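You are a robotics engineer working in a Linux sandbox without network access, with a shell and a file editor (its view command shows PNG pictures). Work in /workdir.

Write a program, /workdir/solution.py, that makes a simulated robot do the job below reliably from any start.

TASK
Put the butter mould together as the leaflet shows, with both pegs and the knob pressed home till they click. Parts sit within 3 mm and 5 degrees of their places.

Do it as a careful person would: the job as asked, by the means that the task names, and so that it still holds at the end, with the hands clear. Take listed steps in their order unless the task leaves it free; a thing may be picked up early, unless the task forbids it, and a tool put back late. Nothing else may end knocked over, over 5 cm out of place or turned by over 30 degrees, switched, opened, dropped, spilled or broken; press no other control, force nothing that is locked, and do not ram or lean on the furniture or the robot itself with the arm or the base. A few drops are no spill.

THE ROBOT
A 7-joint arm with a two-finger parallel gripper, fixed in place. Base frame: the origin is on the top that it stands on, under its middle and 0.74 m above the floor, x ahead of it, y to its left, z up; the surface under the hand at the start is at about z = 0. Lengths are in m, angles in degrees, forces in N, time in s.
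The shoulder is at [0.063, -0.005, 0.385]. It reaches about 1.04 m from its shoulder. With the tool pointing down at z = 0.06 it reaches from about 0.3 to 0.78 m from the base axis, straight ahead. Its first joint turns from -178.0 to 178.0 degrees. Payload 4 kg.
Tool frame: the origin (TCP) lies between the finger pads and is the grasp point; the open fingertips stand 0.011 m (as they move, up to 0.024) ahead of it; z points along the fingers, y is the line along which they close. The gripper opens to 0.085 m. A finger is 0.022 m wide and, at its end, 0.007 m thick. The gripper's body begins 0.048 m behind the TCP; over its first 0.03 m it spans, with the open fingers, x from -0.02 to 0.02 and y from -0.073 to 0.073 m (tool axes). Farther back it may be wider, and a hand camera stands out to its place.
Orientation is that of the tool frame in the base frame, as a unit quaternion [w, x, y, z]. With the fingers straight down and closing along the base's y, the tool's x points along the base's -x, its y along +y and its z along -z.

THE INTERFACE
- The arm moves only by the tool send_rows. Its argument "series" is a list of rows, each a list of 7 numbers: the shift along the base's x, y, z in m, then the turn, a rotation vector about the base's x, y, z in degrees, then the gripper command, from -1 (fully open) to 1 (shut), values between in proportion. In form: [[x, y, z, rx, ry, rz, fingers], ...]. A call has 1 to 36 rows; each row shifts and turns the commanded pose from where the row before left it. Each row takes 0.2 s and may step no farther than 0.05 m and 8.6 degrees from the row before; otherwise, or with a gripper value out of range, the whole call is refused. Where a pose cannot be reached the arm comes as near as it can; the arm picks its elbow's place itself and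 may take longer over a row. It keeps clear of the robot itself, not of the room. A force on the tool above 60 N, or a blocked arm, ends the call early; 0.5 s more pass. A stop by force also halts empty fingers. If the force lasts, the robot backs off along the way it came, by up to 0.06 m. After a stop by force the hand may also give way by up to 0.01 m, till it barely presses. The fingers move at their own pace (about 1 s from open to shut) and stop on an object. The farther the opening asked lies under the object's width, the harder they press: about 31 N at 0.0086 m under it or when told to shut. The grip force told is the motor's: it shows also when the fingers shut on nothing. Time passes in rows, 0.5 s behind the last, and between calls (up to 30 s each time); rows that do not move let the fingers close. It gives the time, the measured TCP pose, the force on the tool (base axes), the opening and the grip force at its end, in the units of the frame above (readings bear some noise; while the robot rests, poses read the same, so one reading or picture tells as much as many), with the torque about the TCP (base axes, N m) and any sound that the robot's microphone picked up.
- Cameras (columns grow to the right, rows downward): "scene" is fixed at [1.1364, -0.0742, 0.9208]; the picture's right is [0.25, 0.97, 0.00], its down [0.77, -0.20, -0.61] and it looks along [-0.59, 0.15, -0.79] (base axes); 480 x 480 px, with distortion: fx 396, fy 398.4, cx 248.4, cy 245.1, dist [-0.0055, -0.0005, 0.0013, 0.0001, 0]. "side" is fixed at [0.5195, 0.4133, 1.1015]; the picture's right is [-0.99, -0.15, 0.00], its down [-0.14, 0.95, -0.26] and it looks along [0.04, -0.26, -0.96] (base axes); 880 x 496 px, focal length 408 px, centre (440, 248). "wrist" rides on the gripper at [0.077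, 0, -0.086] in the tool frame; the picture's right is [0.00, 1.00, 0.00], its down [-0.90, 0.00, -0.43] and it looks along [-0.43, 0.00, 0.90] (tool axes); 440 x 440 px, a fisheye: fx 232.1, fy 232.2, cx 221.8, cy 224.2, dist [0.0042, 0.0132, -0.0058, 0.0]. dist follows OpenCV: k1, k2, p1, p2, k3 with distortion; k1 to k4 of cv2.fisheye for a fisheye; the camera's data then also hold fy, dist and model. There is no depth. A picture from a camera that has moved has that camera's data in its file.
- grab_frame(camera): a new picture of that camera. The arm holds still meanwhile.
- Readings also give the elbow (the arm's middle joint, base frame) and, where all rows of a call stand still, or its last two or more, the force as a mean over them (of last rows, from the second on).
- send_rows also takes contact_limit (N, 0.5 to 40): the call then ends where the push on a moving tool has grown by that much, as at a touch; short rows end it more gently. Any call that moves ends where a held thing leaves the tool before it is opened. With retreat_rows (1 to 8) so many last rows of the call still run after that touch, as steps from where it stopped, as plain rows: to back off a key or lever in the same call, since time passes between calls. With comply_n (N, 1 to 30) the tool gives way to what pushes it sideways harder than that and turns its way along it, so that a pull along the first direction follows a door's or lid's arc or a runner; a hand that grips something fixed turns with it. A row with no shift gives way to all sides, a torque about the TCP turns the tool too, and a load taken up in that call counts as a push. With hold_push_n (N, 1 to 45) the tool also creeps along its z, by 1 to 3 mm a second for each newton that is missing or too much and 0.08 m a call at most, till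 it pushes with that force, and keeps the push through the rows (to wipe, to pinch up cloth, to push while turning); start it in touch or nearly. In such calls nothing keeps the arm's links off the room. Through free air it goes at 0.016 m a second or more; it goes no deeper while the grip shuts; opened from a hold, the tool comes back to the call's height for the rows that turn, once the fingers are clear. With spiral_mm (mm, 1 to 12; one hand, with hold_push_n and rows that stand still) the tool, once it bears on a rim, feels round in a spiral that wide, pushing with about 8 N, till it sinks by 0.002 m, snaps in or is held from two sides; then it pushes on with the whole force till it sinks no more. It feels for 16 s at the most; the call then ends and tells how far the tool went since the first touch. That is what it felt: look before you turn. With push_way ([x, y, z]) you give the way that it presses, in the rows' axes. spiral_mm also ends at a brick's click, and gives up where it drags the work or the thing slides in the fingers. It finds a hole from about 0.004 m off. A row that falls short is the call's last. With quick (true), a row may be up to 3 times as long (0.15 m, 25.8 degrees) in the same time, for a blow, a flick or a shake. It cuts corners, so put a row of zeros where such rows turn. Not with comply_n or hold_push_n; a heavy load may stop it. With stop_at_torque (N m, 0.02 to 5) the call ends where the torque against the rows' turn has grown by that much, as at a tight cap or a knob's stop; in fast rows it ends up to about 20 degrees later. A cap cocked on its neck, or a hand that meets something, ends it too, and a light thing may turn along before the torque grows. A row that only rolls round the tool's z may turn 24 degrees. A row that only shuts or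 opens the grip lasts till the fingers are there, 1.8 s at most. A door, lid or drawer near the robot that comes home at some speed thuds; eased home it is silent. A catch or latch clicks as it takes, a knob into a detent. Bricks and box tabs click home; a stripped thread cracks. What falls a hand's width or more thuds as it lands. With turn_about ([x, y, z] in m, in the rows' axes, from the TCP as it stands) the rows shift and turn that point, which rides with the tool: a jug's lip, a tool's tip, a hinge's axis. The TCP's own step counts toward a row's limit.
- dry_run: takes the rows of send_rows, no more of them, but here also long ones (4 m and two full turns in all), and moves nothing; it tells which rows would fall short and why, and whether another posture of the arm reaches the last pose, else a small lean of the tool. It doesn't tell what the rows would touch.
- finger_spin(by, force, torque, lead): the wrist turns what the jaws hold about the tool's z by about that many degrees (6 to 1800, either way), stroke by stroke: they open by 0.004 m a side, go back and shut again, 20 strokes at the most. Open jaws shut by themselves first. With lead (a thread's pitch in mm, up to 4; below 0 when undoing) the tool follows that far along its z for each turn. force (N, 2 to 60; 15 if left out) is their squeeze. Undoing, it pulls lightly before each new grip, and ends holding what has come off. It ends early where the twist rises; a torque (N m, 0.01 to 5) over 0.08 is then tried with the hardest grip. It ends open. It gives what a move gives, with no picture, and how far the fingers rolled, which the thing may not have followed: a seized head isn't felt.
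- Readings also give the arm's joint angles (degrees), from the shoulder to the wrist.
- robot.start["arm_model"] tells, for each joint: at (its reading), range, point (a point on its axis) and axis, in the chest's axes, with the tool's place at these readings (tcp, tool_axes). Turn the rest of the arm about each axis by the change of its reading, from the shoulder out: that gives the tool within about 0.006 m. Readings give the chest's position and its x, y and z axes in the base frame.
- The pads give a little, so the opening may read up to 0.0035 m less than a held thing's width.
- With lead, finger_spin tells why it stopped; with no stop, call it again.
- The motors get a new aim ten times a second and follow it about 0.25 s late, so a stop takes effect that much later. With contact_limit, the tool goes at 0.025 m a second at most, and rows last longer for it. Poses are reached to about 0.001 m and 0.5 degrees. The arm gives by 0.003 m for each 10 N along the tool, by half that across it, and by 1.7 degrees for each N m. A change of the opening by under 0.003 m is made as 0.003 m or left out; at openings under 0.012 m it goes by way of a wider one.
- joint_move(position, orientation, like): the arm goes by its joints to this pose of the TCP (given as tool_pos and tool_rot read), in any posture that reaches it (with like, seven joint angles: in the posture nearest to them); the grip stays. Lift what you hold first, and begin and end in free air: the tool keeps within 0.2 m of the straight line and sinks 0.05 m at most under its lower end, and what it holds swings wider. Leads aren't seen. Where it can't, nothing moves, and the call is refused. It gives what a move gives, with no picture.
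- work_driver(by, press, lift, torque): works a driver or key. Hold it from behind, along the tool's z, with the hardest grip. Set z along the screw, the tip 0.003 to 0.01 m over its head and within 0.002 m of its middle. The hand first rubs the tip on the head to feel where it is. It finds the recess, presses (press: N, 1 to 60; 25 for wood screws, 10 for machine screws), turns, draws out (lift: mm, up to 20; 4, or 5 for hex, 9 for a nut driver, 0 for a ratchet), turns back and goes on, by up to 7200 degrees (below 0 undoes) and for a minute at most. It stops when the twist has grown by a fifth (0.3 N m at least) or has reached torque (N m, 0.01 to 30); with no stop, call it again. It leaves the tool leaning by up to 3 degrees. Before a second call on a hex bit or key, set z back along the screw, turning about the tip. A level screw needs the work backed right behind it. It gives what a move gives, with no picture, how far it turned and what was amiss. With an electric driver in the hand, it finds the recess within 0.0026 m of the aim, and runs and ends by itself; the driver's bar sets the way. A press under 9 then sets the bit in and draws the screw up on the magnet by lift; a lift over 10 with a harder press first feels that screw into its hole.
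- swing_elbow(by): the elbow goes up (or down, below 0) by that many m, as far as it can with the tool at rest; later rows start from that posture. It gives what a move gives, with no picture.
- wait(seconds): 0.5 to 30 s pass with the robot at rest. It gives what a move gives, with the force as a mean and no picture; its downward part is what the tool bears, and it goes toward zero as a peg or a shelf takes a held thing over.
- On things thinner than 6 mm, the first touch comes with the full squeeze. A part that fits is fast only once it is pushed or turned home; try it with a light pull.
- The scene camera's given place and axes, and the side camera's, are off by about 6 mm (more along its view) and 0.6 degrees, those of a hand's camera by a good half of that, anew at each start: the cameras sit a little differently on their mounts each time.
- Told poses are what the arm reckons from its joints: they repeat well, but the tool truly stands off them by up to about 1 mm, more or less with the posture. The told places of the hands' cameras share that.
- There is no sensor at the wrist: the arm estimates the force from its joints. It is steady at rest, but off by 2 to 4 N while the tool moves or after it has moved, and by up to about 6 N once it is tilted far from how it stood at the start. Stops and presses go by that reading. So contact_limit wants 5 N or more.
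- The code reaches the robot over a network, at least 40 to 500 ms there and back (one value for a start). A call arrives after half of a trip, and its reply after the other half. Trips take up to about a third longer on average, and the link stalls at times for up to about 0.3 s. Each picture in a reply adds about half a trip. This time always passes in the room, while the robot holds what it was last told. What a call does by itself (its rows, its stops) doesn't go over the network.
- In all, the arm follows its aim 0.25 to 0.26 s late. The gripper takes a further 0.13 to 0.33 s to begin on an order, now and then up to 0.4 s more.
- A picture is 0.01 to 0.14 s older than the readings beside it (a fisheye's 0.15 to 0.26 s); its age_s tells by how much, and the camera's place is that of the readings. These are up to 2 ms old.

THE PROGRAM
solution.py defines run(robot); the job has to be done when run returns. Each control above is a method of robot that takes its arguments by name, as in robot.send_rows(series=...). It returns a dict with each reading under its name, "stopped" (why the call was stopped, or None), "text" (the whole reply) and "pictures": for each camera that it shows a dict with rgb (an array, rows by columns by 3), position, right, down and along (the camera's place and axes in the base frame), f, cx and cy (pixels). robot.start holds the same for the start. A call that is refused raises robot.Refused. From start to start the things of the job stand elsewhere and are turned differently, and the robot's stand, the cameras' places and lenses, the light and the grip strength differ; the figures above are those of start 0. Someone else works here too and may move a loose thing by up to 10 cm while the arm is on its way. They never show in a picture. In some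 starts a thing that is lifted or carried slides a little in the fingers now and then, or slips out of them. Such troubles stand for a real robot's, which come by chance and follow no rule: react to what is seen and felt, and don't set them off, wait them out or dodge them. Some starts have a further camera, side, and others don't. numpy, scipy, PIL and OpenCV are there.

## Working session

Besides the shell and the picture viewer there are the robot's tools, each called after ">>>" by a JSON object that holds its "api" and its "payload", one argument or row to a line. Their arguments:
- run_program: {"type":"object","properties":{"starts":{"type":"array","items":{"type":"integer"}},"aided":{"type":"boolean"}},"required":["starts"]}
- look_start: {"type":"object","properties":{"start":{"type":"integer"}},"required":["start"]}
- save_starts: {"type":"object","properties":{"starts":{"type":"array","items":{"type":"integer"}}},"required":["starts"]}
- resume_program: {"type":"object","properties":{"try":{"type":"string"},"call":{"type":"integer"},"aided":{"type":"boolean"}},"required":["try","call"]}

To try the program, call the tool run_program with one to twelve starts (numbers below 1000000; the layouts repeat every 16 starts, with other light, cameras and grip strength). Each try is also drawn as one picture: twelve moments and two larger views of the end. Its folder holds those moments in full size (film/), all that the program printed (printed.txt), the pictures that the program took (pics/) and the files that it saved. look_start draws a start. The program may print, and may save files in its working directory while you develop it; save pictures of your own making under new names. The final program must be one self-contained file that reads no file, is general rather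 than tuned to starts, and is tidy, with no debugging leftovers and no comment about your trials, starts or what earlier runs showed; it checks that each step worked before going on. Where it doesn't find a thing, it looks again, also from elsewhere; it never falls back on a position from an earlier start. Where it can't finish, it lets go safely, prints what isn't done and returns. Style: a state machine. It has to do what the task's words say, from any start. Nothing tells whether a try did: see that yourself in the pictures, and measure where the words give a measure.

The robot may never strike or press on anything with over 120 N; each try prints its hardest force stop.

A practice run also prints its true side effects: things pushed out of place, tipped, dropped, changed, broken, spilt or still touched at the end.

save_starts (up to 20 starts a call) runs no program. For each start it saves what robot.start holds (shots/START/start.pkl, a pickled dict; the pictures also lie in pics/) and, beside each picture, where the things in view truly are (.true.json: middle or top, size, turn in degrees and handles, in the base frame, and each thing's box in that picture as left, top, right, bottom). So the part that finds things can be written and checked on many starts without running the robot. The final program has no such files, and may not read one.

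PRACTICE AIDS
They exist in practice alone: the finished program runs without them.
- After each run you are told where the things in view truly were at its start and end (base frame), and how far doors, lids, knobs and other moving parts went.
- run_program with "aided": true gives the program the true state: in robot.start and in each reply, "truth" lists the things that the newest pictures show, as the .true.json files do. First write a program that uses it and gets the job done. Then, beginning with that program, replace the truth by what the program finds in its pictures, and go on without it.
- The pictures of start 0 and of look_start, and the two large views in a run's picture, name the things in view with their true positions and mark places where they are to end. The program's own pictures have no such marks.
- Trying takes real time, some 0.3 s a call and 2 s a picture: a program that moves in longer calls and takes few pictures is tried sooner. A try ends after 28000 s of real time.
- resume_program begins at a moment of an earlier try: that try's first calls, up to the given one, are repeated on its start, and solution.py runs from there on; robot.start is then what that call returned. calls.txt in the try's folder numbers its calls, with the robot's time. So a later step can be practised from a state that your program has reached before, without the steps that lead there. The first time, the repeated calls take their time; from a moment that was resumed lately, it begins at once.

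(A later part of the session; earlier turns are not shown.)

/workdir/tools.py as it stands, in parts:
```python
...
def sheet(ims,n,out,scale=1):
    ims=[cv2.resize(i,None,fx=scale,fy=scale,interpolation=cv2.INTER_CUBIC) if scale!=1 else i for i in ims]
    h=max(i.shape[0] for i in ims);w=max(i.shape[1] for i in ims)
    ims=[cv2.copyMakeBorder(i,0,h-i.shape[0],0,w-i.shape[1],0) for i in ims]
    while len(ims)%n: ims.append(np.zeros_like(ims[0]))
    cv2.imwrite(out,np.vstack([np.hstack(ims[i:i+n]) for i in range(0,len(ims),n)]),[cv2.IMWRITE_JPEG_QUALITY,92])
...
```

```bash
cd /workdir; cut -c1-330 runs/013_start11/log.txt | head -150
```

```text
survey  robot t0 pic 0
    send 5 {} t2 off [ 0.2   0.2   0.1   0.   -0.11  0.  ] F [-1.4 -1.  -1.8] w85.2 gf 0.0  joints allow a turn about the tool's z of: [350.0, -60.0]
    send 4 {} t11 off [-0.18  0.06  0.4  -0.09  0.14  0.04] F [ 0.3 -0.3 -0.7] w85.2 gf 0.0  mean force: [0.37, -0.26, -0.65] | joints allow a turn about the tool's z of: [210.0, -210.0]
    send 10 {} t14 off [ 0.    0.6   0.   -0.09 -0.21 -0.03] F [ 0.5  0.  -2.1] w85.2 gf 0.0  mean force: [0.3, -0.23, -2.0] | joints allow a turn about the tool's z of: [230.0, -230.0]
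    send 18 {} t18 off [ 0.43 -0.69  0.1  -0.23  0.01 -0.16] F [ 0.   0.6 -1.4] w85.2 gf 0.1  joints allow a turn about the tool's z of: [200.0, -200.0]
    send 11 {} t21 off [ 0.23 -0.27 -0.3  -0.14  0.21 -0.05] F [-0.9  0.4 -0.3] w85.2 gf 0.1  mean force: [-1.05, 0.51, -0.52] | joints allow a turn about the tool's z of: [230.0, -230.0]
    send 10 {} t24 off [-0.5   0.04 -0.4   0.11  0.04 -0.01] F [-0.2 -1.  -1.2] w85.2 gf 0.0  mean force: [-0.64, -0.58, -1.01] | joints allow a turn about the tool's z of: [180.0, -250.0]
    send 9 {} t26 off [ 0.46 -0.17  0.2  -0.06  0.1  -0.07] F [-0.2 -1.3 -0.2] w85.2 gf 0.2  mean force: [-0.63, -1.03, -0.09] | joints allow a turn about the tool's z of: [180.0, -250.0]
    send 9 {} t28 off [ 0.3  -0.1  -0.2   0.   -0.16  0.16] F [ 0.5 -1.4 -1.4] w85.2 gf 0.1  mean force: [-0.23, -1.28, -1.24] | joints allow a turn about the tool's z of: [150.0, -250.0]
    cpu 43.1
calibrate  robot t28 pic 7
    send 28 {} t65 off [ 0.47  0.18 -0.13 -0.09 -0.07  0.15] F [-0.4 -0.8  0.4] w85.2 gf 0.1  joints allow a turn about the tool's z of: [300.0, -170.0]
    send 15 {} t68 off [ 0.7   0.22 -0.23  0.09 -0.13  0.33] F [-0.6 -0.2 -1.2] w85.2 gf 0.1  mean force: [-0.24, -0.31, -1.31] | joints allow a turn about the tool's z of: [360.0, -80.0]
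    send 36 {} t78 off [ 0.05  1.11  0.07  0.02 -0.16  0.05] F [-1.7 -2.1 -0.3] w85.2 gf 0.0  joints allow a turn about the tool's z of: [130.0, -320.0]
    send 9 {} t80 off [ 0.68  0.31 -0.13 -0.04 -0.16 -0.05] F [-1.6  0.8 -1.5] w85.2 gf 0.0  mean force: [-1.58, 0.74, -1.48] | joints allow a turn about the tool's z of: [80.0, -360.0]
    send 15 {} t86 off [ 0.59  0.73 -0.03 -0.04 -0.11 -0.1 ] F [-0.1 -0.4 -0.7] w85.2 gf 0.1  mean force: [-0.25, -0.38, -0.61] | joints allow a turn about the tool's z of: [170.0, -300.0]
    mould False [0. 0. 0. 0. 0. 0.]
    mount [ 0.47  3.29  4.06 -0.07 -0.16 -0.08]
survey  robot t86 pic 11
    send 14 {} t92 off [ 0.19  0.93  0.4  -0.   -0.   -0.1 ] F [-0.3  0.  -2.1] w85.2 gf 0.2  joints allow a turn about the tool's z of: [110.0, -300.0]
    send 7 {} t98 off [ 0.01  0.45  0.   -0.11  0.02  0.09] F [-0.7 -0.8  0. ] w85.2 gf 0.1  mean force: [-0.21, -0.68, 0.01] | joints allow a turn about the tool's z of: [200.0, -200.0]
    send 11 {} t101 off [-0.42  0.21  0.4   0.04  0.11  0.06] F [-1.8  0.6 -1. ] w85.2 gf 0.1  mean force: [-2.02, 0.24, -0.78] | joints allow a turn about the tool's z of: [220.0, -220.0]
    send 19 {} t106 off [-0.06  0.48  0.1  -0.11 -0.   -0.14] F [ 0.2 -0.9 -0.9] w85.2 gf 0.0  joints allow a turn about the tool's z of: [190.0, -200.0]
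    send 11 {} t108 off [-0.15  0.43 -0.4  -0.22 -0.05  0.07] F [-0.3 -1.3 -0.2] w85.2 gf 0.0  mean force: [-0.33, -1.19, -0.19] | joints allow a turn about the tool's z of: [220.0, -220.0]
    send 11 {} t111 off [-0.63  0.05  0.4   0.05 -0.1  -0.1 ] F [-0.7  0.1  0.3] w85.2 gf 0.0  mean force: [-1.1, 0.28, 0.09] | joints allow a turn about the tool's z of: [240.0, -240.0]
    send 10 {} t114 off [-0.47  0.02  0.3  -0.14  0.18 -0.09] F [ 1.  -0.7 -2.6] w85.2 gf 0.0  mean force: [0.35, -0.58, -2.29] | joints allow a turn about the tool's z of: [170.0, -240.0]
    send 9 {} t116 off [-1.04 -0.01 -0.3  -0.16 -0.01  0.19] F [-0.2  1.  -0.1] w85.2 gf 0.1  mean force: [-0.83, 0.85, 0.06] | joints allow a turn about the tool's z of: [70.0, -240.0]
    cpu 39.4
calibrate  robot t116 pic 18
    send 29 {} t153 off [-0.77  0.28 -0.25  0.07 -0.09  0.19] F [-0.7  0.4 -0.8] w85.2 gf 0.1  joints allow a turn about the tool's z of: [300.0, -170.0]
    send 15 {} t157 off [-0.02  0.39  0.15  0.15  0.21 -0.04] F [-1.1  0.7 -0.7] w85.2 gf 0.0  mean force: [-1.03, 0.85, -0.28] | joints allow a turn about the tool's z of: [360.0, -80.0]
    send 36 {} t166 off [-0.23  1.69 -0.15  0.02 -0.16  0.01] F [-0.2 -2.  -1.1] w85.2 gf 0.0  joints allow a turn about the tool's z of: [130.0, -320.0]
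    send 9 {} t169 off [-0.3   0.69  0.05 -0.14 -0.21  0.17] F [ 0.4 -1.2  0.3] w85.2 gf 0.0  mean force: [0.41, -1.12, 0.36] | joints allow a turn about the tool's z of: [80.0, -360.0]
    send 15 {} t175 off [-0.1   0.95  0.15 -0.04 -0.11  0.08] F [-0.8 -2.  -1. ] w85.2 gf 0.0  mean force: [-0.87, -1.91, -0.97] | joints allow a turn about the tool's z of: [170.0, -300.0]
    mould False [0. 0. 0. 0. 0. 0.]
    mount [ 0.98  2.55  4.28 -0.15 -0.2  -0.11]
survey  robot t175 pic 22
    send 14 {} t180 off [-0.1   0.85 -0.3  -0.04 -0.11  0.08] F [ 0.4 -1.4 -1.8] w85.2 gf 0.1  joints allow a turn about the tool's z of: [110.0, -300.0]
    send 6 {} t186 off [ 0.22 -0.12  0.1  -0.14 -0.08  0.01] F [-0.7 -0.1 -1.9] w85.2 gf 0.0  mean force: [-1.15, -0.48, -1.97] | joints allow a turn about the tool's z of: [230.0, -230.0]
    send 9 {} t189 off [-0.03  0.25 -0.2  -0.1   0.05  0.02] F [-0.5 -0.5 -1.7] w85.2 gf 0.0  mean force: [-0.47, -0.21, -1.51] | joints allow a turn about the tool's z of: [190.0, -180.0]
    send 17 {} t193 off [-0.33 -0.47 -0.1  -0.   -0.    0.14] F [-0.7 -0.2 -0.4] w85.2 gf 0.1  joints allow a turn about the tool's z of: [220.0, -220.0]
    send 10 {} t195 off [-0.62  0.25 -0.5  -0.11 -0.01  0.22] F [-1.7 -0.3 -0.8] w85.2 gf 0.3  mean force: [-1.81, -0.14, -0.97] | joints allow a turn about the tool's z of: [240.0, -240.0]
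    send 10 {} t198 off [-0.56 -0.17 -0.2  -0.06  0.22 -0.09] F [ 0.3 -0.8  0.2] w85.2 gf 0.1  mean force: [-0.34, -0.6, 0.01] | joints allow a turn about the tool's z of: [170.0, -250.0]
    send 8 {} t200 off [-0.74  0.21  0.1  -0.1  -0.05  0.13] F [-0.8  0.4 -0.2] w85.2 gf 0.0  mean force: [-1.27, 0.5, -0.15] | joints allow a turn about the tool's z of: [170.0, -260.0]
    send 8 {} t203 off [-0.54 -0.28  0.    0.15 -0.17 -0.03] F [-0.8 -1.2 -1.4] w85.2 gf 0.1  mean force: [-1.24, -0.99, -1.46] | joints allow a turn about the tool's z of: [170.0, -260.0]
    cpu 36.4
calibrate  robot t203 pic 29
    send 26 {} t238 off [-0.22 -0.4  -0.21 -0.07  0.09  0.14] F [ 0.1 -1.3 -0.6] w85.2 gf 0.1  joints allow a turn about the tool's z of: [300.0, -170.0]
    send 15 {} t242 off [-0.25  0.06 -0.01  0.13  0.09  0.25] F [-1.4 -1.   0.4] w85.2 gf 0.1  mean force: [-1.28, -0.92, 0.22] | joints allow a turn about the tool's z of: [360.0, -80.0]
    send 36 {} t252 off [ 0.08  0.57 -0.11  0.07  0.09 -0.2 ] F [-1.5 -2.1 -0.3] w85.2 gf 0.0  joints allow a turn about the tool's z of: [130.0, -320.0]
    send 9 {} t254 off [ 0.22  0.08 -0.31  0.06 -0.1  -0.04] F [-2.5 -1.  -2.1] w85.2 gf 0.1  mean force: [-2.39, -0.89, -1.9] | joints allow a turn about the tool's z of: [80.0, -360.0]
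    send 15 {} t260 off [ 0.02  0.39 -0.11  0.07 -0.15 -0.07] F [-0.6 -0.6 -0.3] w85.2 gf 0.1  mean force: [-0.46, -0.64, -0.45] | joints allow a turn about the tool's z of: [170.0, -300.0]
    mould True [ 0.72  1.74  0.22  0.03 -0.01 -0.05]
    mount [-0.43  4.51  4.97 -0.07 -0.11 -0.07]
choose  robot t260 pic 33
locate carved block robot t260 pic 33
    send 36 {} t269 off [0.29 0.6  0.04 0.11 0.   0.02] F [ 0.7 -0.5  0.1] w85.2 gf 0.0  joints allow a turn about the tool's z of: [360.0, -90.0]
    send 36 {} t279 off [-1.62  0.65 -0.66 -0.11 -0.2   0.4 ] F [-1.1 -1.2  0.3] w85.2 gf 0.1  joints allow a turn about the tool's z of: [120.0, -330.0]
    send 6 {} t280 off [-1.09  1.29 -0.16 -0.08  0.08  0.35] F [-0.7 -0.9 -0.1] w85.2 gf 0.0  mean force: [-0.41, -0.47, -0.26] | joints allow a turn about the tool's z of: [90.0, -360.0]
    track carved block 1.25 (array([347.42, 316.07,  10.  ]), array([-4.59, -5.31,  2.22]), 'tilt 0.0 yaw 134.2')
    track yoke 1.51 (array([243.01, 301.82,  22.  ]), array([-0.43, -2.07, -0.76]), 'tilt 0.0 yaw 134.1')
    track collar 1.62 (array([348.51, 404.61,  14.  ]), array([-0.67, -1.68, -0.43]), 'tilt 0.0 yaw -0.0')
    track peg 1.60 (array([430.34, 358.07,  30.4 ]), array([-0.21, -1.96, -1.53]), 'tilt 0.0 yaw -0.0')
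plan_grip carved block robot t283 pic 35
    plan 4.6 direct True w 0.051000000000000004 open 0.061000000000000006 tilt 0 tcp [-0.    0.   32.97]
approach carved block robot t283 pic 35
    send 35 {} t293 off [-2.02  0.43 -0.46  0.21 -0.09  0.08] F [-0.7 -0.7 -1.8] w85.2 gf 0.1  joints allow a turn about the tool's z of: [320.0, -150.0]
grasp carved block robot t296 pic 36
    send 1 {} t297 off [-2.22  0.73  0.04  0.21 -0.09  0.08] F [-0.4  0.8  0. ] w61.2 gf 0.1  mean force: [-0.42, 0.8, 0.01] | joints allow a turn about the tool's z of: [320.0, -150.0]
    send 3 {} t298 off [-2.59  0.24  0.14  0.21 -0.09  0.34] F [-0.3  0.1 -1.4] w61.2 gf 0.1  joints allow a turn about the tool's z of: [320.0, -150.0]
    send 5 {} t300 off [-0.19  0.04  0.14 -0.24 -0.27 -0.13] F [-1.4  0.6 -1.2] w61.2 gf 0.1  joints allow a turn about the tool's z of: [320.0, -150.0]
    send 1 {} t301 off [-0.19  0.04  0.04 -0.27  0.24 -0.13] F [-1.1  0.4 -1.1] w85.2 gf 0.1  mean force: [-1.16, 0.48, -1.11] | joints allow a turn about the tool's z of: [320.0, -150.0]
locate carved block robot t301 pic 36
    send 36 {} t309 off [-0.15  0.29  0.22  0.24 -0.41 -0.36] F [-0.2  0.9 -2.3] w85.2 gf 0.0  joints allow a turn about the tool's z of: [90.0, -360.0]
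    send 1 {} t310 off [-0.25  0.09  0.12  0.24 -0.41 -0.28] F [-0.2  0.9 -2.4] w85.2 gf 0.0  mean force: [-0.23, 0.88, -2.39] | joints allow a turn about the tool's z of: [90.0, -360.0]
    send 7 {} t314 off [ 0.32 -0.07 -0.58  0.08 -0.24 -0.2 ] F [-1.1 -1.3 -1.9] w85.2 gf 0.1  mean force: [-0.86, -1.06, -1.82] | joints allow a turn about the tool's z of: [90.0, -360.0]
    track carved block 1.13 (array([346.67, 317.41,  10.  ]), array([-0.11,  1.35,  0.  ]), 'tilt 0.0 yaw 134.1')
    track yoke 1.46 (array([242.27, 302.96,  22.01]), array([-0.74,  1.15,  0.01]), 'tilt 0.0 yaw 134.1')
    track collar 1.59 (array([348.3 , 405.39,  14.  ]), array([-0.21,  0.79,  0.  ]), 'tilt 0.0 yaw 0.1')
    track peg 1.45 (array([429.6 , 359.03,  30.4 ]), array([-0.74,  0.96,  0.  ]), 'tilt 0.0 yaw 0.1')
plan_grip carved block robot t314 pic 38
    plan 4.6 direct True w 0.051000000000000004 open 0.061000000000000006 tilt 0 tcp [-0.    0.   32.97]
approach carved block robot t314 pic 38
    send 10 {} t320 off [ 0.03 -0.21 -0.07  0.42 -0.18  0.  ] F [-0.3 -0.7 -1.5] w85.2 gf 0.0  joints allow a turn about the tool's z of: [140.0, -330.0]
grasp carved block robot t320 pic 39
    send 1 {} t321 off [ 0.03 -0.11 -0.07  0.42 -0.18  0.  ] F [-0.3 -0.7 -1.5] w61.2 gf 0.1  mean force: [-0.35, -0.66, -1.48] | joints allow a turn about the tool's z of: [140.0, -330.0]
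    send 3 {} t322 off [ 0.26  0.09 -0.57  0.42 -0.18 -0.01] F [ 1.   0.1 -1.3] w61.2 gf 0.1  joints allow a turn about the tool's z of: [140.0, -330.0]
    send 16 {'contact_limit': 8} t326 off [-0.24  0.09 -0.37  0.36 -0.03 -0.01] F [-0.2 -0.6 -1.1] w61.2 gf 0.0  joints allow a turn about the tool's z of: [140.0, -330.0]
    send 1 {} t328 off [ 0.16  0.19 -0.07  0.36 -0.03 -0.01] F [ 0.2 -0.4 -0.9] w50.7 gf 35.9  mean force: [0.14, -0.49, -0.75] | joints allow a turn about the tool's z of: [140.0, -330.0]
lift carved block robot t328 pic 39
    send 8 {} t330 off [-0.04  0.09  0.13  0.36 -0.03 -0.01] F [-0.7 -0.8 -2.2] w50.7 gf 35.8  joints allow a turn about the tool's z of: [140.0, -330.0]
    send 7 {} t332 off [ 0.56 -0.21 -0.57  0.42 -0.18 -0.01] F [-0.2 -1.2 -3. ] w50.7 gf 36.3  joints allow a turn about the tool's z of: [140.0, -330.0]
    part False [ 0.13  0.52  0.02 -0.05 -0.01  0.01] vs plan [ 0.13  0.52  0.02 -0.05 -0.01  0.01]
carry carved block robot t332 pic 40
    send 36 {} t340 off [-0.16  0.42 -0.94  0.02 -0.04 -0.49] F [-0.8 -0.6 -1.5] w50.7 gf 36.0  joints allow a turn about the tool's z of: [350.0, -110.0]
align carved block robot t342 pic 40
    send 2 {} t343 off [ 0.04  0.42 -0.84  0.02 -0.04 -0.49] F [-1.8 -0.7 -1.8] w50.7 gf 36.0  mean force: [-1.76, -0.72, -1.84] | joints allow a turn about the tool's z of: [350.0, -110.0]
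    part False [ 0.06  0.54  0.01 -0.04 -0.01 -0.03] vs plan [ 0.19  1.05  0.03 -0.09 -0.01 -0.02]
    mould True [-0.33  0.29  0.19 -0.    0.01 -0.  ]
    send 6 {} t345 off [-0.   -0.21 -0.85  0.05 -0.07 -0.46] F [-0.7  0.3 -0.8] w50.7 gf 36.6  joints allow a turn about the tool's z of: [350.0, -110.0]
    part True [ 0.19  0.38  0.   -0.03 -0.04  0.12] vs plan [ 0.38  1.43  0.04 -0.12 -0.06  0.1 ]
    mould True [ 0.05  0.04  0.14  0.    0.01 -0.07]
    send 2 {} t346 off [ 0.16  0.08 -0.79  0.06 -0.11 -0.51] F [-0.7  0.4 -0.8] w50.7 gf 36.1  joints allow a turn about the tool's z of: [350.0, -110.0]
    part True [ 0.1   0.19 -0.01 -0.02 -0.01  0.04] vs plan [ 0.48  1.62  0.02 -0.14 -0.07  0.14]
    mould True [-0.06 -0.12 -0.11 -0.   -0.    0.02]
insert carved block robot t346 pic 43
    send 2 {} t347 off [-0.01  0.13 -0.57 -0.19 -0.17 -0.2 ] F [-1.4 -1.6 -1.4] w50.7 gf 36.3  joints allow a turn about the tool's z of: [350.0, -110.0]
    send 8 {'contact_limit': 8} t349 off [-0.21  0.33 -0.57 -0.15 -0.06 -0.2 ] F [-0.9 -1.4  0.2] w50.7 gf 35.7  joints allow a turn about the tool's z of: [350.0, -110.0]
    height -0.6
release carved block robot t349 pic 43
    send 1 {} t351 off [-0.31  0.33 -0.57 -0.15 -0.06 -0.2 ] F [-0.9 -1.4  0.8] w60.9 gf 0.0  mean force: [-0.87, -1.44, 0.53] | joints allow a turn about the tool's z of: [350.0, -110.0]
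    send 10 {} t353 off [-0.28  0.15 -0.27 -0.19 -0.17 -0.2 ] F [-1.4 -0.6  0.1] w60.9 gf 0.1  joints allow a turn about the tool's z of: [350.0, -110.0]
    send 1 {} t354 off [-0.28  0.15 -0.37 -0.19 -0.17 -0.2 ] F [-1.4 -0.6  0.1] w84.9 gf 0.1  mean force: [-1.39, -0.6, 0.11] | joints allow a turn about the tool's z of: [350.0, -110.0]
check carved block robot t354 pic 43
choose carved block robot t354 pic 43
locate long side robot t354 pic 43
    send 36 {} t363 off [-0.49 -0.   -0.22  0.   -0.02 -0.31] F [-0.2  1.2 -2.1] w84.9 gf 0.0  joints allow a turn about the tool's z of: [110.0, -310.0]
    send 8 {} t365 off [-0.24  0.26 -0.72 -0.14  0.07 -0.33] F [-1.2 -1.3 -0.2] w84.9 gf 0.1  mean force: [-1.11, -1.31, -0.32] | joints allow a turn about the tool's z of: [60.0, -340.0]
    send 36 {} t375 off [-0.25  0.08 -0.62 -0.08 -0.08 -0.15] F [-0.9 -0.4 -0.9] w84.9 gf 0.1  joints allow a turn about the tool's z of: [300.0, -110.0]
    send 8 {} t378 off [-0.12 -0.39 -0.62 -0.31  0.16  0.07] F [ 0.  -0.3 -0.1] w84.9 gf 0.1  mean force: [-0.04, -0.46, -0.05] | joints allow a turn about the tool's z of: [340.0, -60.0]
    track long side 1.54 (array([675.53, -93.84,  40.  ]), array([-1.41,  0.09, -0.94]), 'tilt 0.0 yaw 140.0')
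    track long side 1.52 (array([710.38, -52.47,  40.  ]), array([-1.37,  0.19, -0.48]), 'tilt 0.0 yaw 140.0')
plan_grip long side robot t380 pic 45
    plan 0.2 direct True w 0.012 open 0.022 tilt 0 tcp [-0.   0.  63.5]
approach long side robot t380 pic 45
    send 28 {} t388 off [-0.23 -0.36 -0.5   0.21 -0.08  0.25] F [ 0.6 -1.1 -0.4] w84.9 gf 0.1  mean force: [0.35, -1.12, -0.43] | joints allow a turn about the tool's z of: [180.0, -230.0]
grasp long side robot t388 pic 46
    send 1 {} t390 off [-0.03 -0.46 -0.3   0.21 -0.08  0.25] F [ 0.6 -1.1 -0.4] w21.6 gf 0.1  mean force: [0.59, -1.09, -0.44] | joints allow a turn about the tool's z of: [180.0, -230.0]
    send 3 {} t391 off [-0.76 -0.97 -0.2   0.18 -0.19 -0.02] F [-1.1 -2.1 -1.5] w21.6 gf 0.1  joints allow a turn about the tool's z of: [180.0, -230.0]
    send 17 {'contact_limit': 8} t395 off [-0.76 -0.37 -0.2   0.18 -0.19 -0.02] F [ 0.4 -1.5 -1. ] w21.6 gf 0.1  joints allow a turn about the tool's z of: [180.0, -230.0]
    send 1 {} t396 off [-0.76 -0.37 -0.3   0.18 -0.19 -0.02] F [ 0.4 -1.6 -1. ] w12.0 gf 36.6  mean force: [0.37, -1.54, -0.95] | joints allow a turn about the tool's z of: [180.0, -230.0]
lift long side robot t396 pic 46
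    send 7 {} t398 off [-0.86 -1.07 -0.3   0.18 -0.19 -0.02] F [-0.2 -2.1 -2.1] w12.0 gf 36.7  joints allow a turn about the tool's z of: [180.0, -230.0]
    send 6 {} t400 off [-0.66 -0.37 -0.2   0.18 -0.19  0.09] F [-2.6 -0.4 -0.8] w12.0 gf 36.6  joints allow a turn about the tool's z of: [180.0, -230.0]
    part True [ 0.05 -0.3  -0.03 -0.01 -0.03 -0.31] vs plan [ 0.05 -0.3  -0.03 -0.01 -0.03 -0.31]
carry long side robot t400 pic 47
    send 31 {} t407 off [ 0.03 -0.56 -0.15 -0.11  0.02 -0.12] F [-1.2 -0.9 -1.7] w12.0 gf 36.6  joints allow a turn about the tool's z of: [350.0, -110.0]
align long side robot t407 pic 47
    send 2 {} t408 off [-0.27 -0.56 -0.55 -0.11  0.02 -0.12] F [-1.4 -1.  -1.6] w12.0 gf 36.5  mean force: [-1.45, -1.02, -1.64] | joints allow a turn about the tool's z of: [350.0, -110.0]
    part True [ 0.06  0.2  -0.01  0.04 -0.03  0.39] vs plan [ 0.12 -0.09 -0.04  0.02 -0.06  0.07]
    mould True [ 0.05 -0.08  0.01 -0.01  0.01 -0.  ]
    send 6 {} t410 off [-0.88 -0.84 -0.55 -0.24  0.18  0.11] F [-1.3 -0.3 -1. ] w12.0 gf 36.9  joints allow a turn about the tool's z of: [350.0, -110.0]
    part True [ 0.14  0.23 -0.02  0.05 -0.04  0.2 ] vs plan [ 0.25  0.14 -0.07  0.07 -0.1   0.27]
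    mould True [ 0.36  0.18 -0.   -0.    0.01  0.01]
    send 2 {} t411 off [-0.23 -0.59 -0.23 -0.23  0.04 -0.09] F [-1.3 -0.3 -1. ] w12.0 gf 36.7  joints allow a turn about the tool's z of: [350.0, -110.0]
    part True [ 0.02  0.04 -0.03  0.01 -0.02  0.08] vs plan [ 0.27  0.17 -0.09  0.09 -0.13  0.35]
    mould True [ 0.07 -0.   -0.18 -0.01  0.01  0.02]
insert long side robot t411 pic 50
    send 2 {} t413 off [-0.14 -0.71 -0.72 -0.32  0.19 -0.18] F [-0.4  0.6 -2.1] w12.0 gf 37.0  joints allow a turn about the tool's z of: [350.0, -110.0]
    send 13 {'contact_limit': 8} t416 off [-0.26 -0.41 -0.12 -0.04 -0.04 -0.18] F [-0.3  1.  -1.2] w12.0 gf 36.5  joints allow a turn about the tool's z of: [350.0, -110.0]
```

View /workdir/runs/013_start11/film.png

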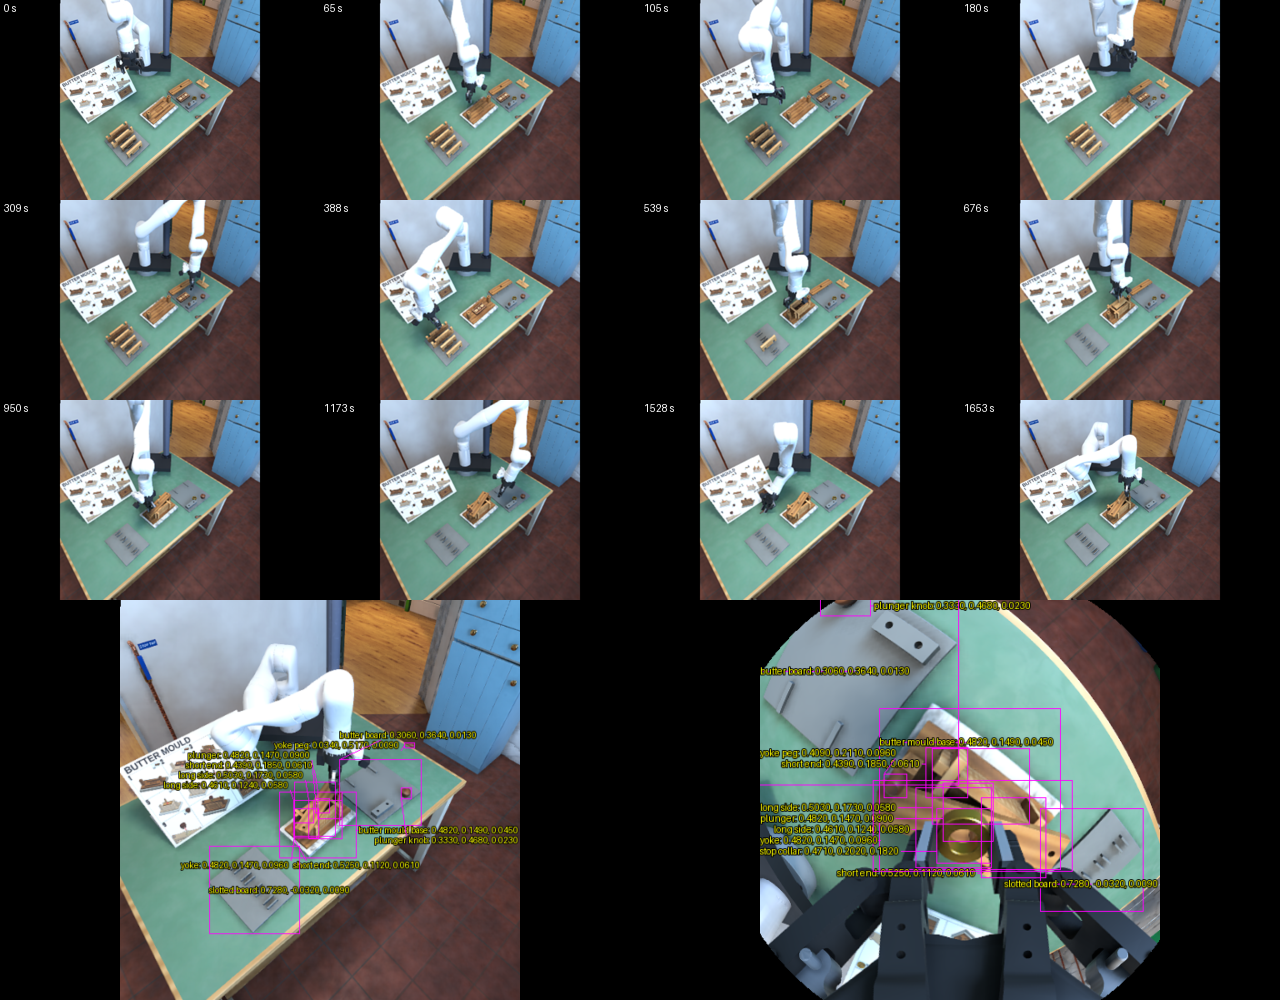

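```bash
cd /workdir; cat > lg.sh <<'E'
# lg.sh run from to : filtered log
sed -e 's/ *| *joints allow[^]]*\]//; s/ *joints allow[^]]*\]//; s/ *mean force: [^]]*\]//; s/array//g; s/  */ /g' runs/$1/log.txt | grep -v -E "^ send [0-9]+ \{\} t[0-9]+ off [^S]*gf [0-9.]+ *$" | sed -n "${2:-1},${3:-9999}p" | cut -c1-${4:-330}
E
sh lg.sh 013_start11 | grep -n -E "^choose" ; sh lg.sh 013_start11 62 260 | grep -v -E "^(plan_grip|carry|lift|release|check|approach|grasp)"
```

```text
16:choose robot t260 pic 33
51:choose carved block robot t354 pic 43
75:choose long side robot t422 pic 50
99:choose long side robot t484 pic 57
122:choose short end robot t539 pic 64
149:choose short end robot t626 pic 78
173:choose plunger robot t690 pic 85
198:choose yoke robot t752 pic 92
274:choose peg robot t954 pic 111
460:choose peg robot t1585 pic 176
align long side robot t407 pic 47
 part True [ 0.06 0.2 -0.01 0.04 -0.03 0.39] vs plan [ 0.12 -0.09 -0.04 0.02 -0.06 0.07]
 mould True [ 0.05 -0.08 0.01 -0.01 0.01 -0. ]
 part True [ 0.14 0.23 -0.02 0.05 -0.04 0.2 ] vs plan [ 0.25 0.14 -0.07 0.07 -0.1 0.27]
 mould True [ 0.36 0.18 -0. -0. 0.01 0.01]
 part True [ 0.02 0.04 -0.03 0.01 -0.02 0.08] vs plan [ 0.27 0.17 -0.09 0.09 -0.13 0.35]
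 mould True [ 0.07 -0. -0.18 -0.01 0.01 0.02]
insert long side robot t411 pic 50
 send 13 {'contact_limit': 8} t416 off [-0.26 -0.41 -0.12 -0.04 -0.04 -0.18] F [-0.3 1. -1.2] w12.0 gf 36.5
 height -0.1
choose long side robot t422 pic 50
locate long side robot t422 pic 50
 track long side 1.63 (([710.36, -52.57, 40. ]), ([-0.03, -0.1 , 0. ]), 'tilt 0.0 yaw 140.0')
 track short end 1.52 (([779.84, 30.43, 37. ]), ([-1.02, 0.42, -1.12]), 'tilt 0.0 yaw 139.9')
 plan 0.2 direct True w 0.012 open 0.022 tilt 0 tcp [-0. 0. 63.5]
 send 16 {'contact_limit': 8} t456 off [-0.06 -0.81 -0. 0.04 0.11 -0.01] F [-1. -0.4 -0.7] w21.9 gf 0.0
 part True [ 0.27 0.23 0.02 -0.03 0.04 0.23] vs plan [ 0.27 0.23 0.02 -0.03 0.04 0.23]
align long side robot t470 pic 54
 part True [ 0.19 -0.33 0.02 -0.06 -0.02 -0.53] vs plan [ 0.46 -0.1 0.04 -0.09 0.02 -0.3 ]
 mould True [-0.1 -0.29 -0.48 -0.03 -0.02 0.12]
 part True [ 0.05 -0.01 0.03 -0.02 0.05 -0.05] vs plan [ 0.51 -0.11 0.07 -0.11 0.07 -0.35]
 mould True [ 0.02 -0.16 0.12 0. -0. 0.02]
 part True [ 0.2 0.1 0.02 0.01 -0.01 0.06] vs plan [ 0.71 -0.02 0.09 -0.1 0.06 -0.29]
 mould True [ 0.04 0.25 -0.15 0. -0.01 -0.01]
insert long side robot t474 pic 57
 send 13 {'contact_limit': 8} t479 off [-0.06 -0.45 0.94 -0.04 0.01 0.34] F [-0.9 -0.2 -0.9] w12.0 gf 36.8
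 height 0.9
choose long side robot t484 pic 57
locate short end robot t484 pic 57
 track short end 1.59 (([779.29, 30.15, 37. ]), ([-0.54, -0.27, -0. ]), 'tilt 0.0 yaw 139.9')
 plan 3.5 direct True w 0.012 open 0.022 tilt 8 tcp [ 2.28 0. 63.35]
 send 17 {'contact_limit': 8} t511 off [-0.28 -0.79 0.55 -0.18 -0.24 0.41] F [-0.5 -0.8 -0.3] w22.5 gf 0.1
 part False [-0.03 0.22 0.01 -0. -0. 0.33] vs plan [-0.03 0.22 0.01 -0. -0. 0.33]
align short end robot t521 pic 61
 part False [ 0.1 -0.19 0. -0.02 -0. -0.42] vs plan [ 0.07 0.04 0.01 -0.03 -0. -0.09]
 mould True [ 0.35 -0.32 0.23 -0.06 -0. -0.07]
 part True [ 0.03 -0.05 0.01 -0.04 -0. -0.03] vs plan [ 0.1 -0.02 0.02 -0.07 -0. -0.12]
 mould True [-0.2 -0.16 0.31 -0.06 -0.02 -0.04]
 part True [ 0.04 0.02 0.02 -0.02 -0. 0.07] vs plan [ 0.14 0. 0.04 -0.09 -0.01 -0.06]
 mould True [ 0.05 -0. -0.14 -0.04 -0.01 0.01]
insert short end robot t525 pic 64
 send 33 {'contact_limit': 8} t533 off [-0.37 -0.71 1.63 -0.15 0.31 0.49] F [-1.3 -1.8 -0.6] w12.0 gf 36.6
 height 1.6
choose short end robot t539 pic 64
locate short end robot t539 pic 64
search short end robot t539 pic 64
 cpu 7.4
locate short end robot t561 pic 71
 track short end 1.58 (([744.38, -10.57, 37.01]), ([-0.18, 0.74, -1.01]), 'tilt 0.0 yaw 139.7')
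 plan 2.8 direct True w 0.012 open 0.022 tilt 0 tcp [-0. 0. 59.5]
 send 16 {'contact_limit': 8} t597 off [ 0.89 -0.7 1.59 0.32 -0.12 0.22] F [-1. -1.2 -0.9] w21.6 gf 0.0
 part False [-0.1 -0.19 0.01 -0.02 -0.01 -0.36] vs plan [-0.1 -0.19 0.01 -0.02 -0.01 -0.36]
align short end robot t606 pic 75
 part True [ 0.11 0.15 0.01 0.01 -0.01 0.37] vs plan [ 0.01 -0.04 0.02 -0. -0.02 0. ]
 mould True [-0.36 0.17 0.18 -0. 0. 0.03]
 part True [-0.11 0.07 -0. 0.01 0.06 0.18] vs plan [-0.1 0.03 0.02 0. 0.04 0.19]
 mould True [-0.05 -0.05 0.14 0.01 0. 0.04]
 part True [-0.13 -0.01 0. -0. 0.06 0.03] vs plan [-0.23 0.02 0.02 0. 0.1 0.22]
 mould True [ 0. -0.13 -0.02 -0. 0. 0. ]
insert short end robot t610 pic 78
 send 33 {'contact_limit': 8} t617 off [ 0.52 -0.57 27.76 0.12 0.41 0.26] F [-1.5 0. -1.9] w12.0 gf 36.8 STOP stopped in row 22: the force on the tool changed by as much as was asked; the commanded pose now lies on the row's line, as far along as the tool got | stopped in row 22: the force on the tool changed by as much as was a
 send 4 {'hold_push_n': 10, 'push_way': [0, 0, -1], 'spiral_mm': 3} t620 off [ -0.8 0.2 -26.8 -0.17 -0.46 -0.77] F [-0.6 0.2 0.5] w12.0 gf 36.9 STOP stopped in row 4: it sank and bears again, or is held from two sides; the commanded pose is now the measured one | the tool went since the first touch: [-0.0006, 0.0002, -0.011] | s
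 height 1.0
choose short end robot t626 pic 78
locate plunger robot t626 pic 78
 track plunger 1.55 (([182.85, 482.64, 43.5 ]), ([-0.35, -1. , -2.51]), 'tilt 0.0 yaw 46.0')
 track yoke 1.71 (([243.24, 302.7 , 22. ]), ([ 0.97, -0.27, -0.01]), 'tilt 0.0 yaw 134.2')
 plan 1.7 direct True w 0.016 open 0.026000000000000002 tilt 0 tcp [ 0. 0. 79.45]
 send 16 {'contact_limit': 8} t663 off [-2.22 -0.69 -0.15 0.32 -0.13 -0.07] F [-0.2 0. 0.5] w26.1 gf 0.1
 part True [-0.68 0.23 -0.1 -0.06 -0.39 0.11] vs plan [-0.68 0.23 -0.1 -0.06 -0.39 0.11]
align plunger robot t673 pic 82
 part True [ 0.31 -0.28 0.02 0.19 0.07 -0.5 ] vs plan [-0.37 -0.04 -0.08 0.13 -0.32 -0.39]
 mould True [ 0.33 0.04 -0.2 0.01 -0.02 -0.03]
 part True [-0.16 -0.03 -0.06 -0.02 0.13 0.54] vs plan [-0.53 -0.08 -0.14 0.11 -0.18 0.16]
 mould True [-0.06 0.26 0.13 -0.01 -0.02 0.02]
 part True [ 0.29 0.05 0.04 -0.01 0.15 0.05] vs plan [-0.23 -0.03 -0.1 0.1 -0.03 0.2 ]
 mould True [-0.1 -0.39 -0.18 -0. -0.01 -0. ]
insert plunger robot t677 pic 85
 send 27 {'contact_limit': 8} t685 off [-1.76 -0.7 1.69 0.12 -0.19 -0.08] F [-0.8 -1. 0.5] w15.9 gf 37.0
 height 1.7
choose plunger robot t690 pic 85
locate yoke robot t690 pic 85
 track yoke 1.51 (([242.68, 302.64, 22.01]), ([-0.55, -0.06, 0.01]), 'tilt 0.0 yaw 134.0')
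 track collar 1.56 (([348.75, 405.19, 14. ]), ([ 0.45, -0.2 , -0. ]), 'tilt 0.0 yaw 0.1')
 plan 4.0 direct True w 0.05 open 0.060000000000000005 tilt 0 tcp [-0. 0. 23.15]
 send 16 {'contact_limit': 8} t718 off [-0.95 0.73 -0.57 0.25 0.01 0.15] F [-1. -0.4 -0.6] w60.3 gf 0.0
 part False [ 0.09 -0.27 -0.11 0.02 0.06 0.11] vs plan [ 0.09 -0.27 -0.11 0.02 0.06 0.11]
align yoke robot t735 pic 89
 part False [ 0.11 0.44 -0.13 -0.03 0.15 -0.11] vs plan [ 0.2 0.17 -0.24 -0.01 0.21 0. ]
 mould True [-0.32 0.35 0.02 -0. 0. 0.1 ]
 part True [ 0.26 0.05 -0.18 -0.01 0.19 0.04] vs plan [ 0.46 0.22 -0.43 -0.02 0.39 0.04]
 mould True [ 0.59 0.53 -0.01 -0. 0.01 -0.16]
 part True [ 0.4 -0.03 -0.16 0.01 0.06 -0.03] vs plan [ 0.85 0.19 -0.59 -0.01 0.45 0.01]
 mould True [-0.17 -0. 0.14 -0.01 0.01 0.02]
insert yoke robot t739 pic 92
 send 24 {'contact_limit': 8} t742 off [-1.64 1.63 32.03 -0.34 -0.38 0.1 ] F [-1.1 0.3 -0.2] w50.1 gf 36.3 STOP stopped in row 10: the force on the tool changed by as much as was asked; the commanded pose now lies on the row's line, as far along as the tool got | stopped in row 10: the force on the tool changed by as much as was
 send 4 {'hold_push_n': 10, 'push_way': [0, 0, -1], 'spiral_mm': 3} t748 off [ -0.1 -2.4 -32.1 0.13 0.69 0.11] F [-0.5 -1.3 0.8] w50.1 gf 36.6 STOP stopped in row 4: it sank and bears again, or is held from two sides; the commanded pose is now the measured one | the tool went since the first touch: [-0.0003, -0.0026, -0.0319] | 
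 height -0.1
choose yoke robot t752 pic 92
locate peg robot t752 pic 92
 track peg 1.78 (([429.84, 358.68, 30.4 ]), ([ 0.24, -0.35, -0. ]), 'tilt 0.0 yaw 0.0')
 track collar 1.58 (([348.18, 405.1 , 14. ]), ([-0.57, -0.09, -0. ]), 'tilt 0.0 yaw -0.0')
 plan 1.8 direct True w 0.018000000000000002 open 0.028000000000000004 tilt 0 tcp [-0. 0. 50.4]
 cpu 6.0
 send 17 {'contact_limit': 8} t784 off [ 0.07 -0.52 -0.2 -0. -0.11 0.12] F [-0.3 -1. -1. ] w27.6 gf 0.1
 part True [-0.16 -0.34 -0.03 0.06 -0.01 0. ] vs plan [-0.16 -0.34 -0.03 0.06 -0.01 0. ]
align peg robot t794 pic 96
 part True [-0.2 -0.13 -0.03 -0.01 -0.03 -0. ] vs plan [-0.36 -0.47 -0.07 0.05 -0.04 -0. ]
 mould True [-0.11 -0.61 0.13 -0.03 -0.01 -0. ]
 part True [-0.29 -0. -0.06 0.01 -0. -0.01] vs plan [-0.65 -0.47 -0.12 0.06 -0.04 -0.01]
 mould True [-0.21 0.34 0.03 -0.02 -0. 0.33]
 part True [-0.05 0.06 -0.02 -0. -0. -0. ] vs plan [-0.7 -0.42 -0.14 0.06 -0.05 -0.01]
 mould True [ 0.5 0.69 -0.02 -0.02 0. -0.09]
insert peg robot t798 pic 99
 send 13 {'contact_limit': 8} t800 off [ 0.04 -0.5 19.33 0.05 0.17 0.15] F [-1.8 -0.4 -1.1] w18.0 gf 37.0 STOP stopped in row 6: the force on the tool changed by as much as was asked; the commanded pose now lies on the row's line, as far along as the tool got | stopped in row 6: the force on the tool changed by as much as was as
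 send 4 {'hold_push_n': 10, 'push_way': [0, 0, -1], 'spiral_mm': 3} t818 off [-0.6 -2.9 -1.7 0.38 -0.63 0.11] F [0.7 1.4 4.4] w17.7 gf 36.8 | the tool went since the first touch: [-0.0007, -0.0027, -0.0018]
 height 42.9
align peg robot t819 pic 99
 part False [-0.05 0.03 -0. -0.01 -0. -0. ] vs plan [-0.74 -0.39 -0.14 0.05 -0.05 -0.01]
 mould True [ 0.27 -0.24 -0.07 0.01 -0.01 -0.18]
 part False [-0.03 -0.03 -0. 0.01 0. 0. ] vs plan [-0.78 -0.41 -0.15 0.06 -0.05 -0.01]
 mould True [-0.45 -0.88 0.14 0.01 0.01 -0.02]
 part False [-0.04 -0.06 -0. 0.01 -0. 0. ] vs plan [-0.82 -0.47 -0.15 0.07 -0.05 -0.01]
 mould True [-0.09 -0.07 0.02 0.01 0. -0.02]
insert peg robot t824 pic 102
 send 13 {'contact_limit': 8} t827 off [ 0.41 -0.29 17.55 0.05 0.03 -0.03] F [-1.4 -0.5 -0.5] w17.7 gf 36.8 STOP stopped in row 7: the force on the tool changed by as much as was asked; the commanded pose now lies on the row's line, as far along as the tool got | stopped in row 7: the force on the tool changed by as much as was 
 send 4 {'hold_push_n': 10, 'push_way': [0, 0, -1], 'spiral_mm': 3} t845 off [ 1.3 3.7 -0.9 0.15 0.07 -1.3 ] F [-3.6 0.1 6.8] w17.7 gf 36.5 | the tool went since the first touch: [0.0013, 0.0037, -0.0007]
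 send 10 {'contact_limit': 10} t846 off [-0.1 -0.5 16.43 0. -0. 0.83] F [0. 0.4 0. ] w17.7 gf 36.9 STOP stopped in row 5: the force on the tool changed by as much as was asked; the commanded pose now lies on the row's line, as far along as the tool got | stopped in row 5: the force on the tool changed by as much as was asked; th
 height 47.9
align peg robot t848 pic 102
 part False [-0.01 -0. 0. -0. 0. 0. ] vs plan [-0.83 -0.47 -0.15 0.07 -0.05 -0.01]
 mould True [-0.42 -0.1 -0.07 0.01 -0.02 0.1 ]
 part False [-0.01 0.03 0. -0. -0. -0. ] vs plan [-0.84 -0.44 -0.15 0.07 -0.05 -0.01]
 mould True [ 0.6 0.39 0.03 -0.01 -0.01 -0.03]
 part False [-0.01 0.04 -0. -0. -0. -0. ] vs plan [-0.85 -0.4 -0.15 0.07 -0.05 -0.01]
 mould True [-0.13 -0.01 -0.1 -0. -0.01 -0.06]
insert peg robot t853 pic 105
 send 13 {'contact_limit': 8} t856 off [ 0.31 -1.09 16.75 -0.13 -0.05 0.36] F [-1.7 -1.4 0.1] w17.7 gf 36.4 STOP stopped in row 7: the force on the tool changed by as much as was asked; the commanded pose now lies on the row's line, as far along as the tool got | stopped in row 7: the force on the tool changed by as much as was 
 send 4 {'hold_push_n': 10, 'push_way': [0, 0, -1], 'spiral_mm': 3} t873 off [ 0.7 3.9 -0.7 -0.17 0.19 -1.13] F [-4.4 0.3 7.3] w17.7 gf 37.4 | the tool went since the first touch: [0.0007, 0.0038, -0.0006]
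 send 10 {'contact_limit': 10} t874 off [ 0.4 0.1 15.93 0. 0. 0.98] F [-0.8 -0.8 -0.1] w17.7 gf 36.9 STOP stopped in row 4: the force on the tool changed by as much as was asked; the commanded pose now lies on the row's line, as far along as the tool got | stopped in row 4: the force on the tool changed by as much as was asked; 
 height 47.3
align peg robot t876 pic 105
 part False [ 0.01 0.18 0. -0.05 0.01 -0.01] vs plan [-0.84 -0.23 -0.15 0.02 -0.05 -0.02]
 mould True [-0.3 -0.25 -0.05 0.01 -0.01 0.07]
 part False [-0.02 -0.07 -0. 0.02 0. -0. ] vs plan [-0.86 -0.3 -0.15 0.04 -0.05 -0.02]
 mould True [ 0.12 -0.26 -0.04 0.01 -0.01 -0.17]
 part False [-0.02 -0.04 0. 0.01 0. -0. ] vs plan [-0.88 -0.33 -0.15 0.04 -0.04 -0.03]
 mould True [ 0.04 0.2 0.04 0.01 -0.01 0.07]
insert peg robot t881 pic 108
 send 13 {'contact_limit': 8} t884 off [-0.42 -0.37 16.02 0.25 -0.35 0.25] F [-0.1 -0.2 0.4] w17.7 gf 36.9 STOP stopped in row 8: the force on the tool changed by as much as was asked; the commanded pose now lies on the row's line, as far along as the tool got | stopped in row 8: the force on the tool changed by as much as was a
 send 4 {'hold_push_n': 10, 'push_way': [0, 0, -1], 'spiral_mm': 3} t901 off [-0.4 -0.6 -1.7 0.13 -0.66 -0.11] F [-1.2 3.1 6. ] w17.7 gf 36.6 | the tool went since the first touch: [-0.0005, -0.0008, -0.0017]
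 send 9 {'contact_limit': 10} t903 off [ 0.2 -0.3 14.33 0. 0. 0. ] F [-1.8 -0.3 -0.8] w17.7 gf 37.0 STOP stopped in row 4: the force on the tool changed by as much as was asked; the commanded pose now lies on the row's line, as far along as the tool got | stopped in row 4: the force on the tool changed by as much as was asked; t
 height 47.4
align peg robot t904 pic 108
 part False [ 0.11 0.1 0.02 -0.02 0.01 -0. ] vs plan [-0.77 -0.23 -0.13 0.02 -0.03 -0.03]
 mould True [-0.05 -0.02 -0.03 0.01 -0.01 -0. ]
```

```bash
cd /workdir; sed -n 95,125p runs/013_start11/calls.txt | cut -c1-200; grep -c swing_elbow runs/013_start11/calls.txt; tail -12 runs/013_start11/calls.txt | cut -c1-200; cat > ov.py <<'E'
import sys,glob,cv2,tools
run=sys.argv[1]; ims=[]
for n in sys.argv[2:]:
    f=glob.glob('/workdir/runs/%s/o%03d_*.jpg'%(run,int(n)))[0]; im=cv2.imread(f); cv2.putText(im,f.split('/')[-1],(5,20),0,.7,(255,255,0),2); ims.append(im)
tools.sheet(ims,min(len(ims),2 if len(ims)==4 else 3),'/workdir/v/ov.jpg',1 if len(ims)<=4 else 0.85)
E
python ov.py 013_start11 36 38 39 42 90 98
```

```text
95 301.4 s send_rows
96 309.3 s send_rows
97 310.1 s send_rows
98 312.2 s swing_elbow
99 312.2 s grab_frame
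100 314.3 s send_rows
101 314.4 s grab_frame
102 319.6 s send_rows
103 319.7 s grab_frame
104 321.2 s send_rows
105 322.4 s send_rows
106 326.1 s send_rows
107 328.0 s send_rows
108 330.1 s send_rows
109 332.1 s send_rows
110 332.2 s grab_frame
111 340.1 s send_rows
112 342.0 s swing_elbow
113 343.0 s send_rows
114 343.0 s grab_frame
115 344.9 s send_rows
116 344.9 s grab_frame
117 346.0 s send_rows
118 346.1 s grab_frame
119 347.3 s send_rows
120 349.4 s send_rows
121 350.6 s send_rows
122 353.2 s send_rows
123 354.5 s send_rows
124 362.7 s send_rows
125 364.8 s send_rows
40
674 1641.9 s send_rows
675 1642.9 s send_rows
676 1643.9 s send_rows
677 1644.9 s send_rows
678 1645.9 s send_rows
679 1646.9 s send_rows
680 1647.8 s send_rows
681 1648.8 s send_rows
682 1649.8 s send_rows
683 1650.8 s send_rows
684 1651.8 s send_rows
685 1652.8 s send_rows
```

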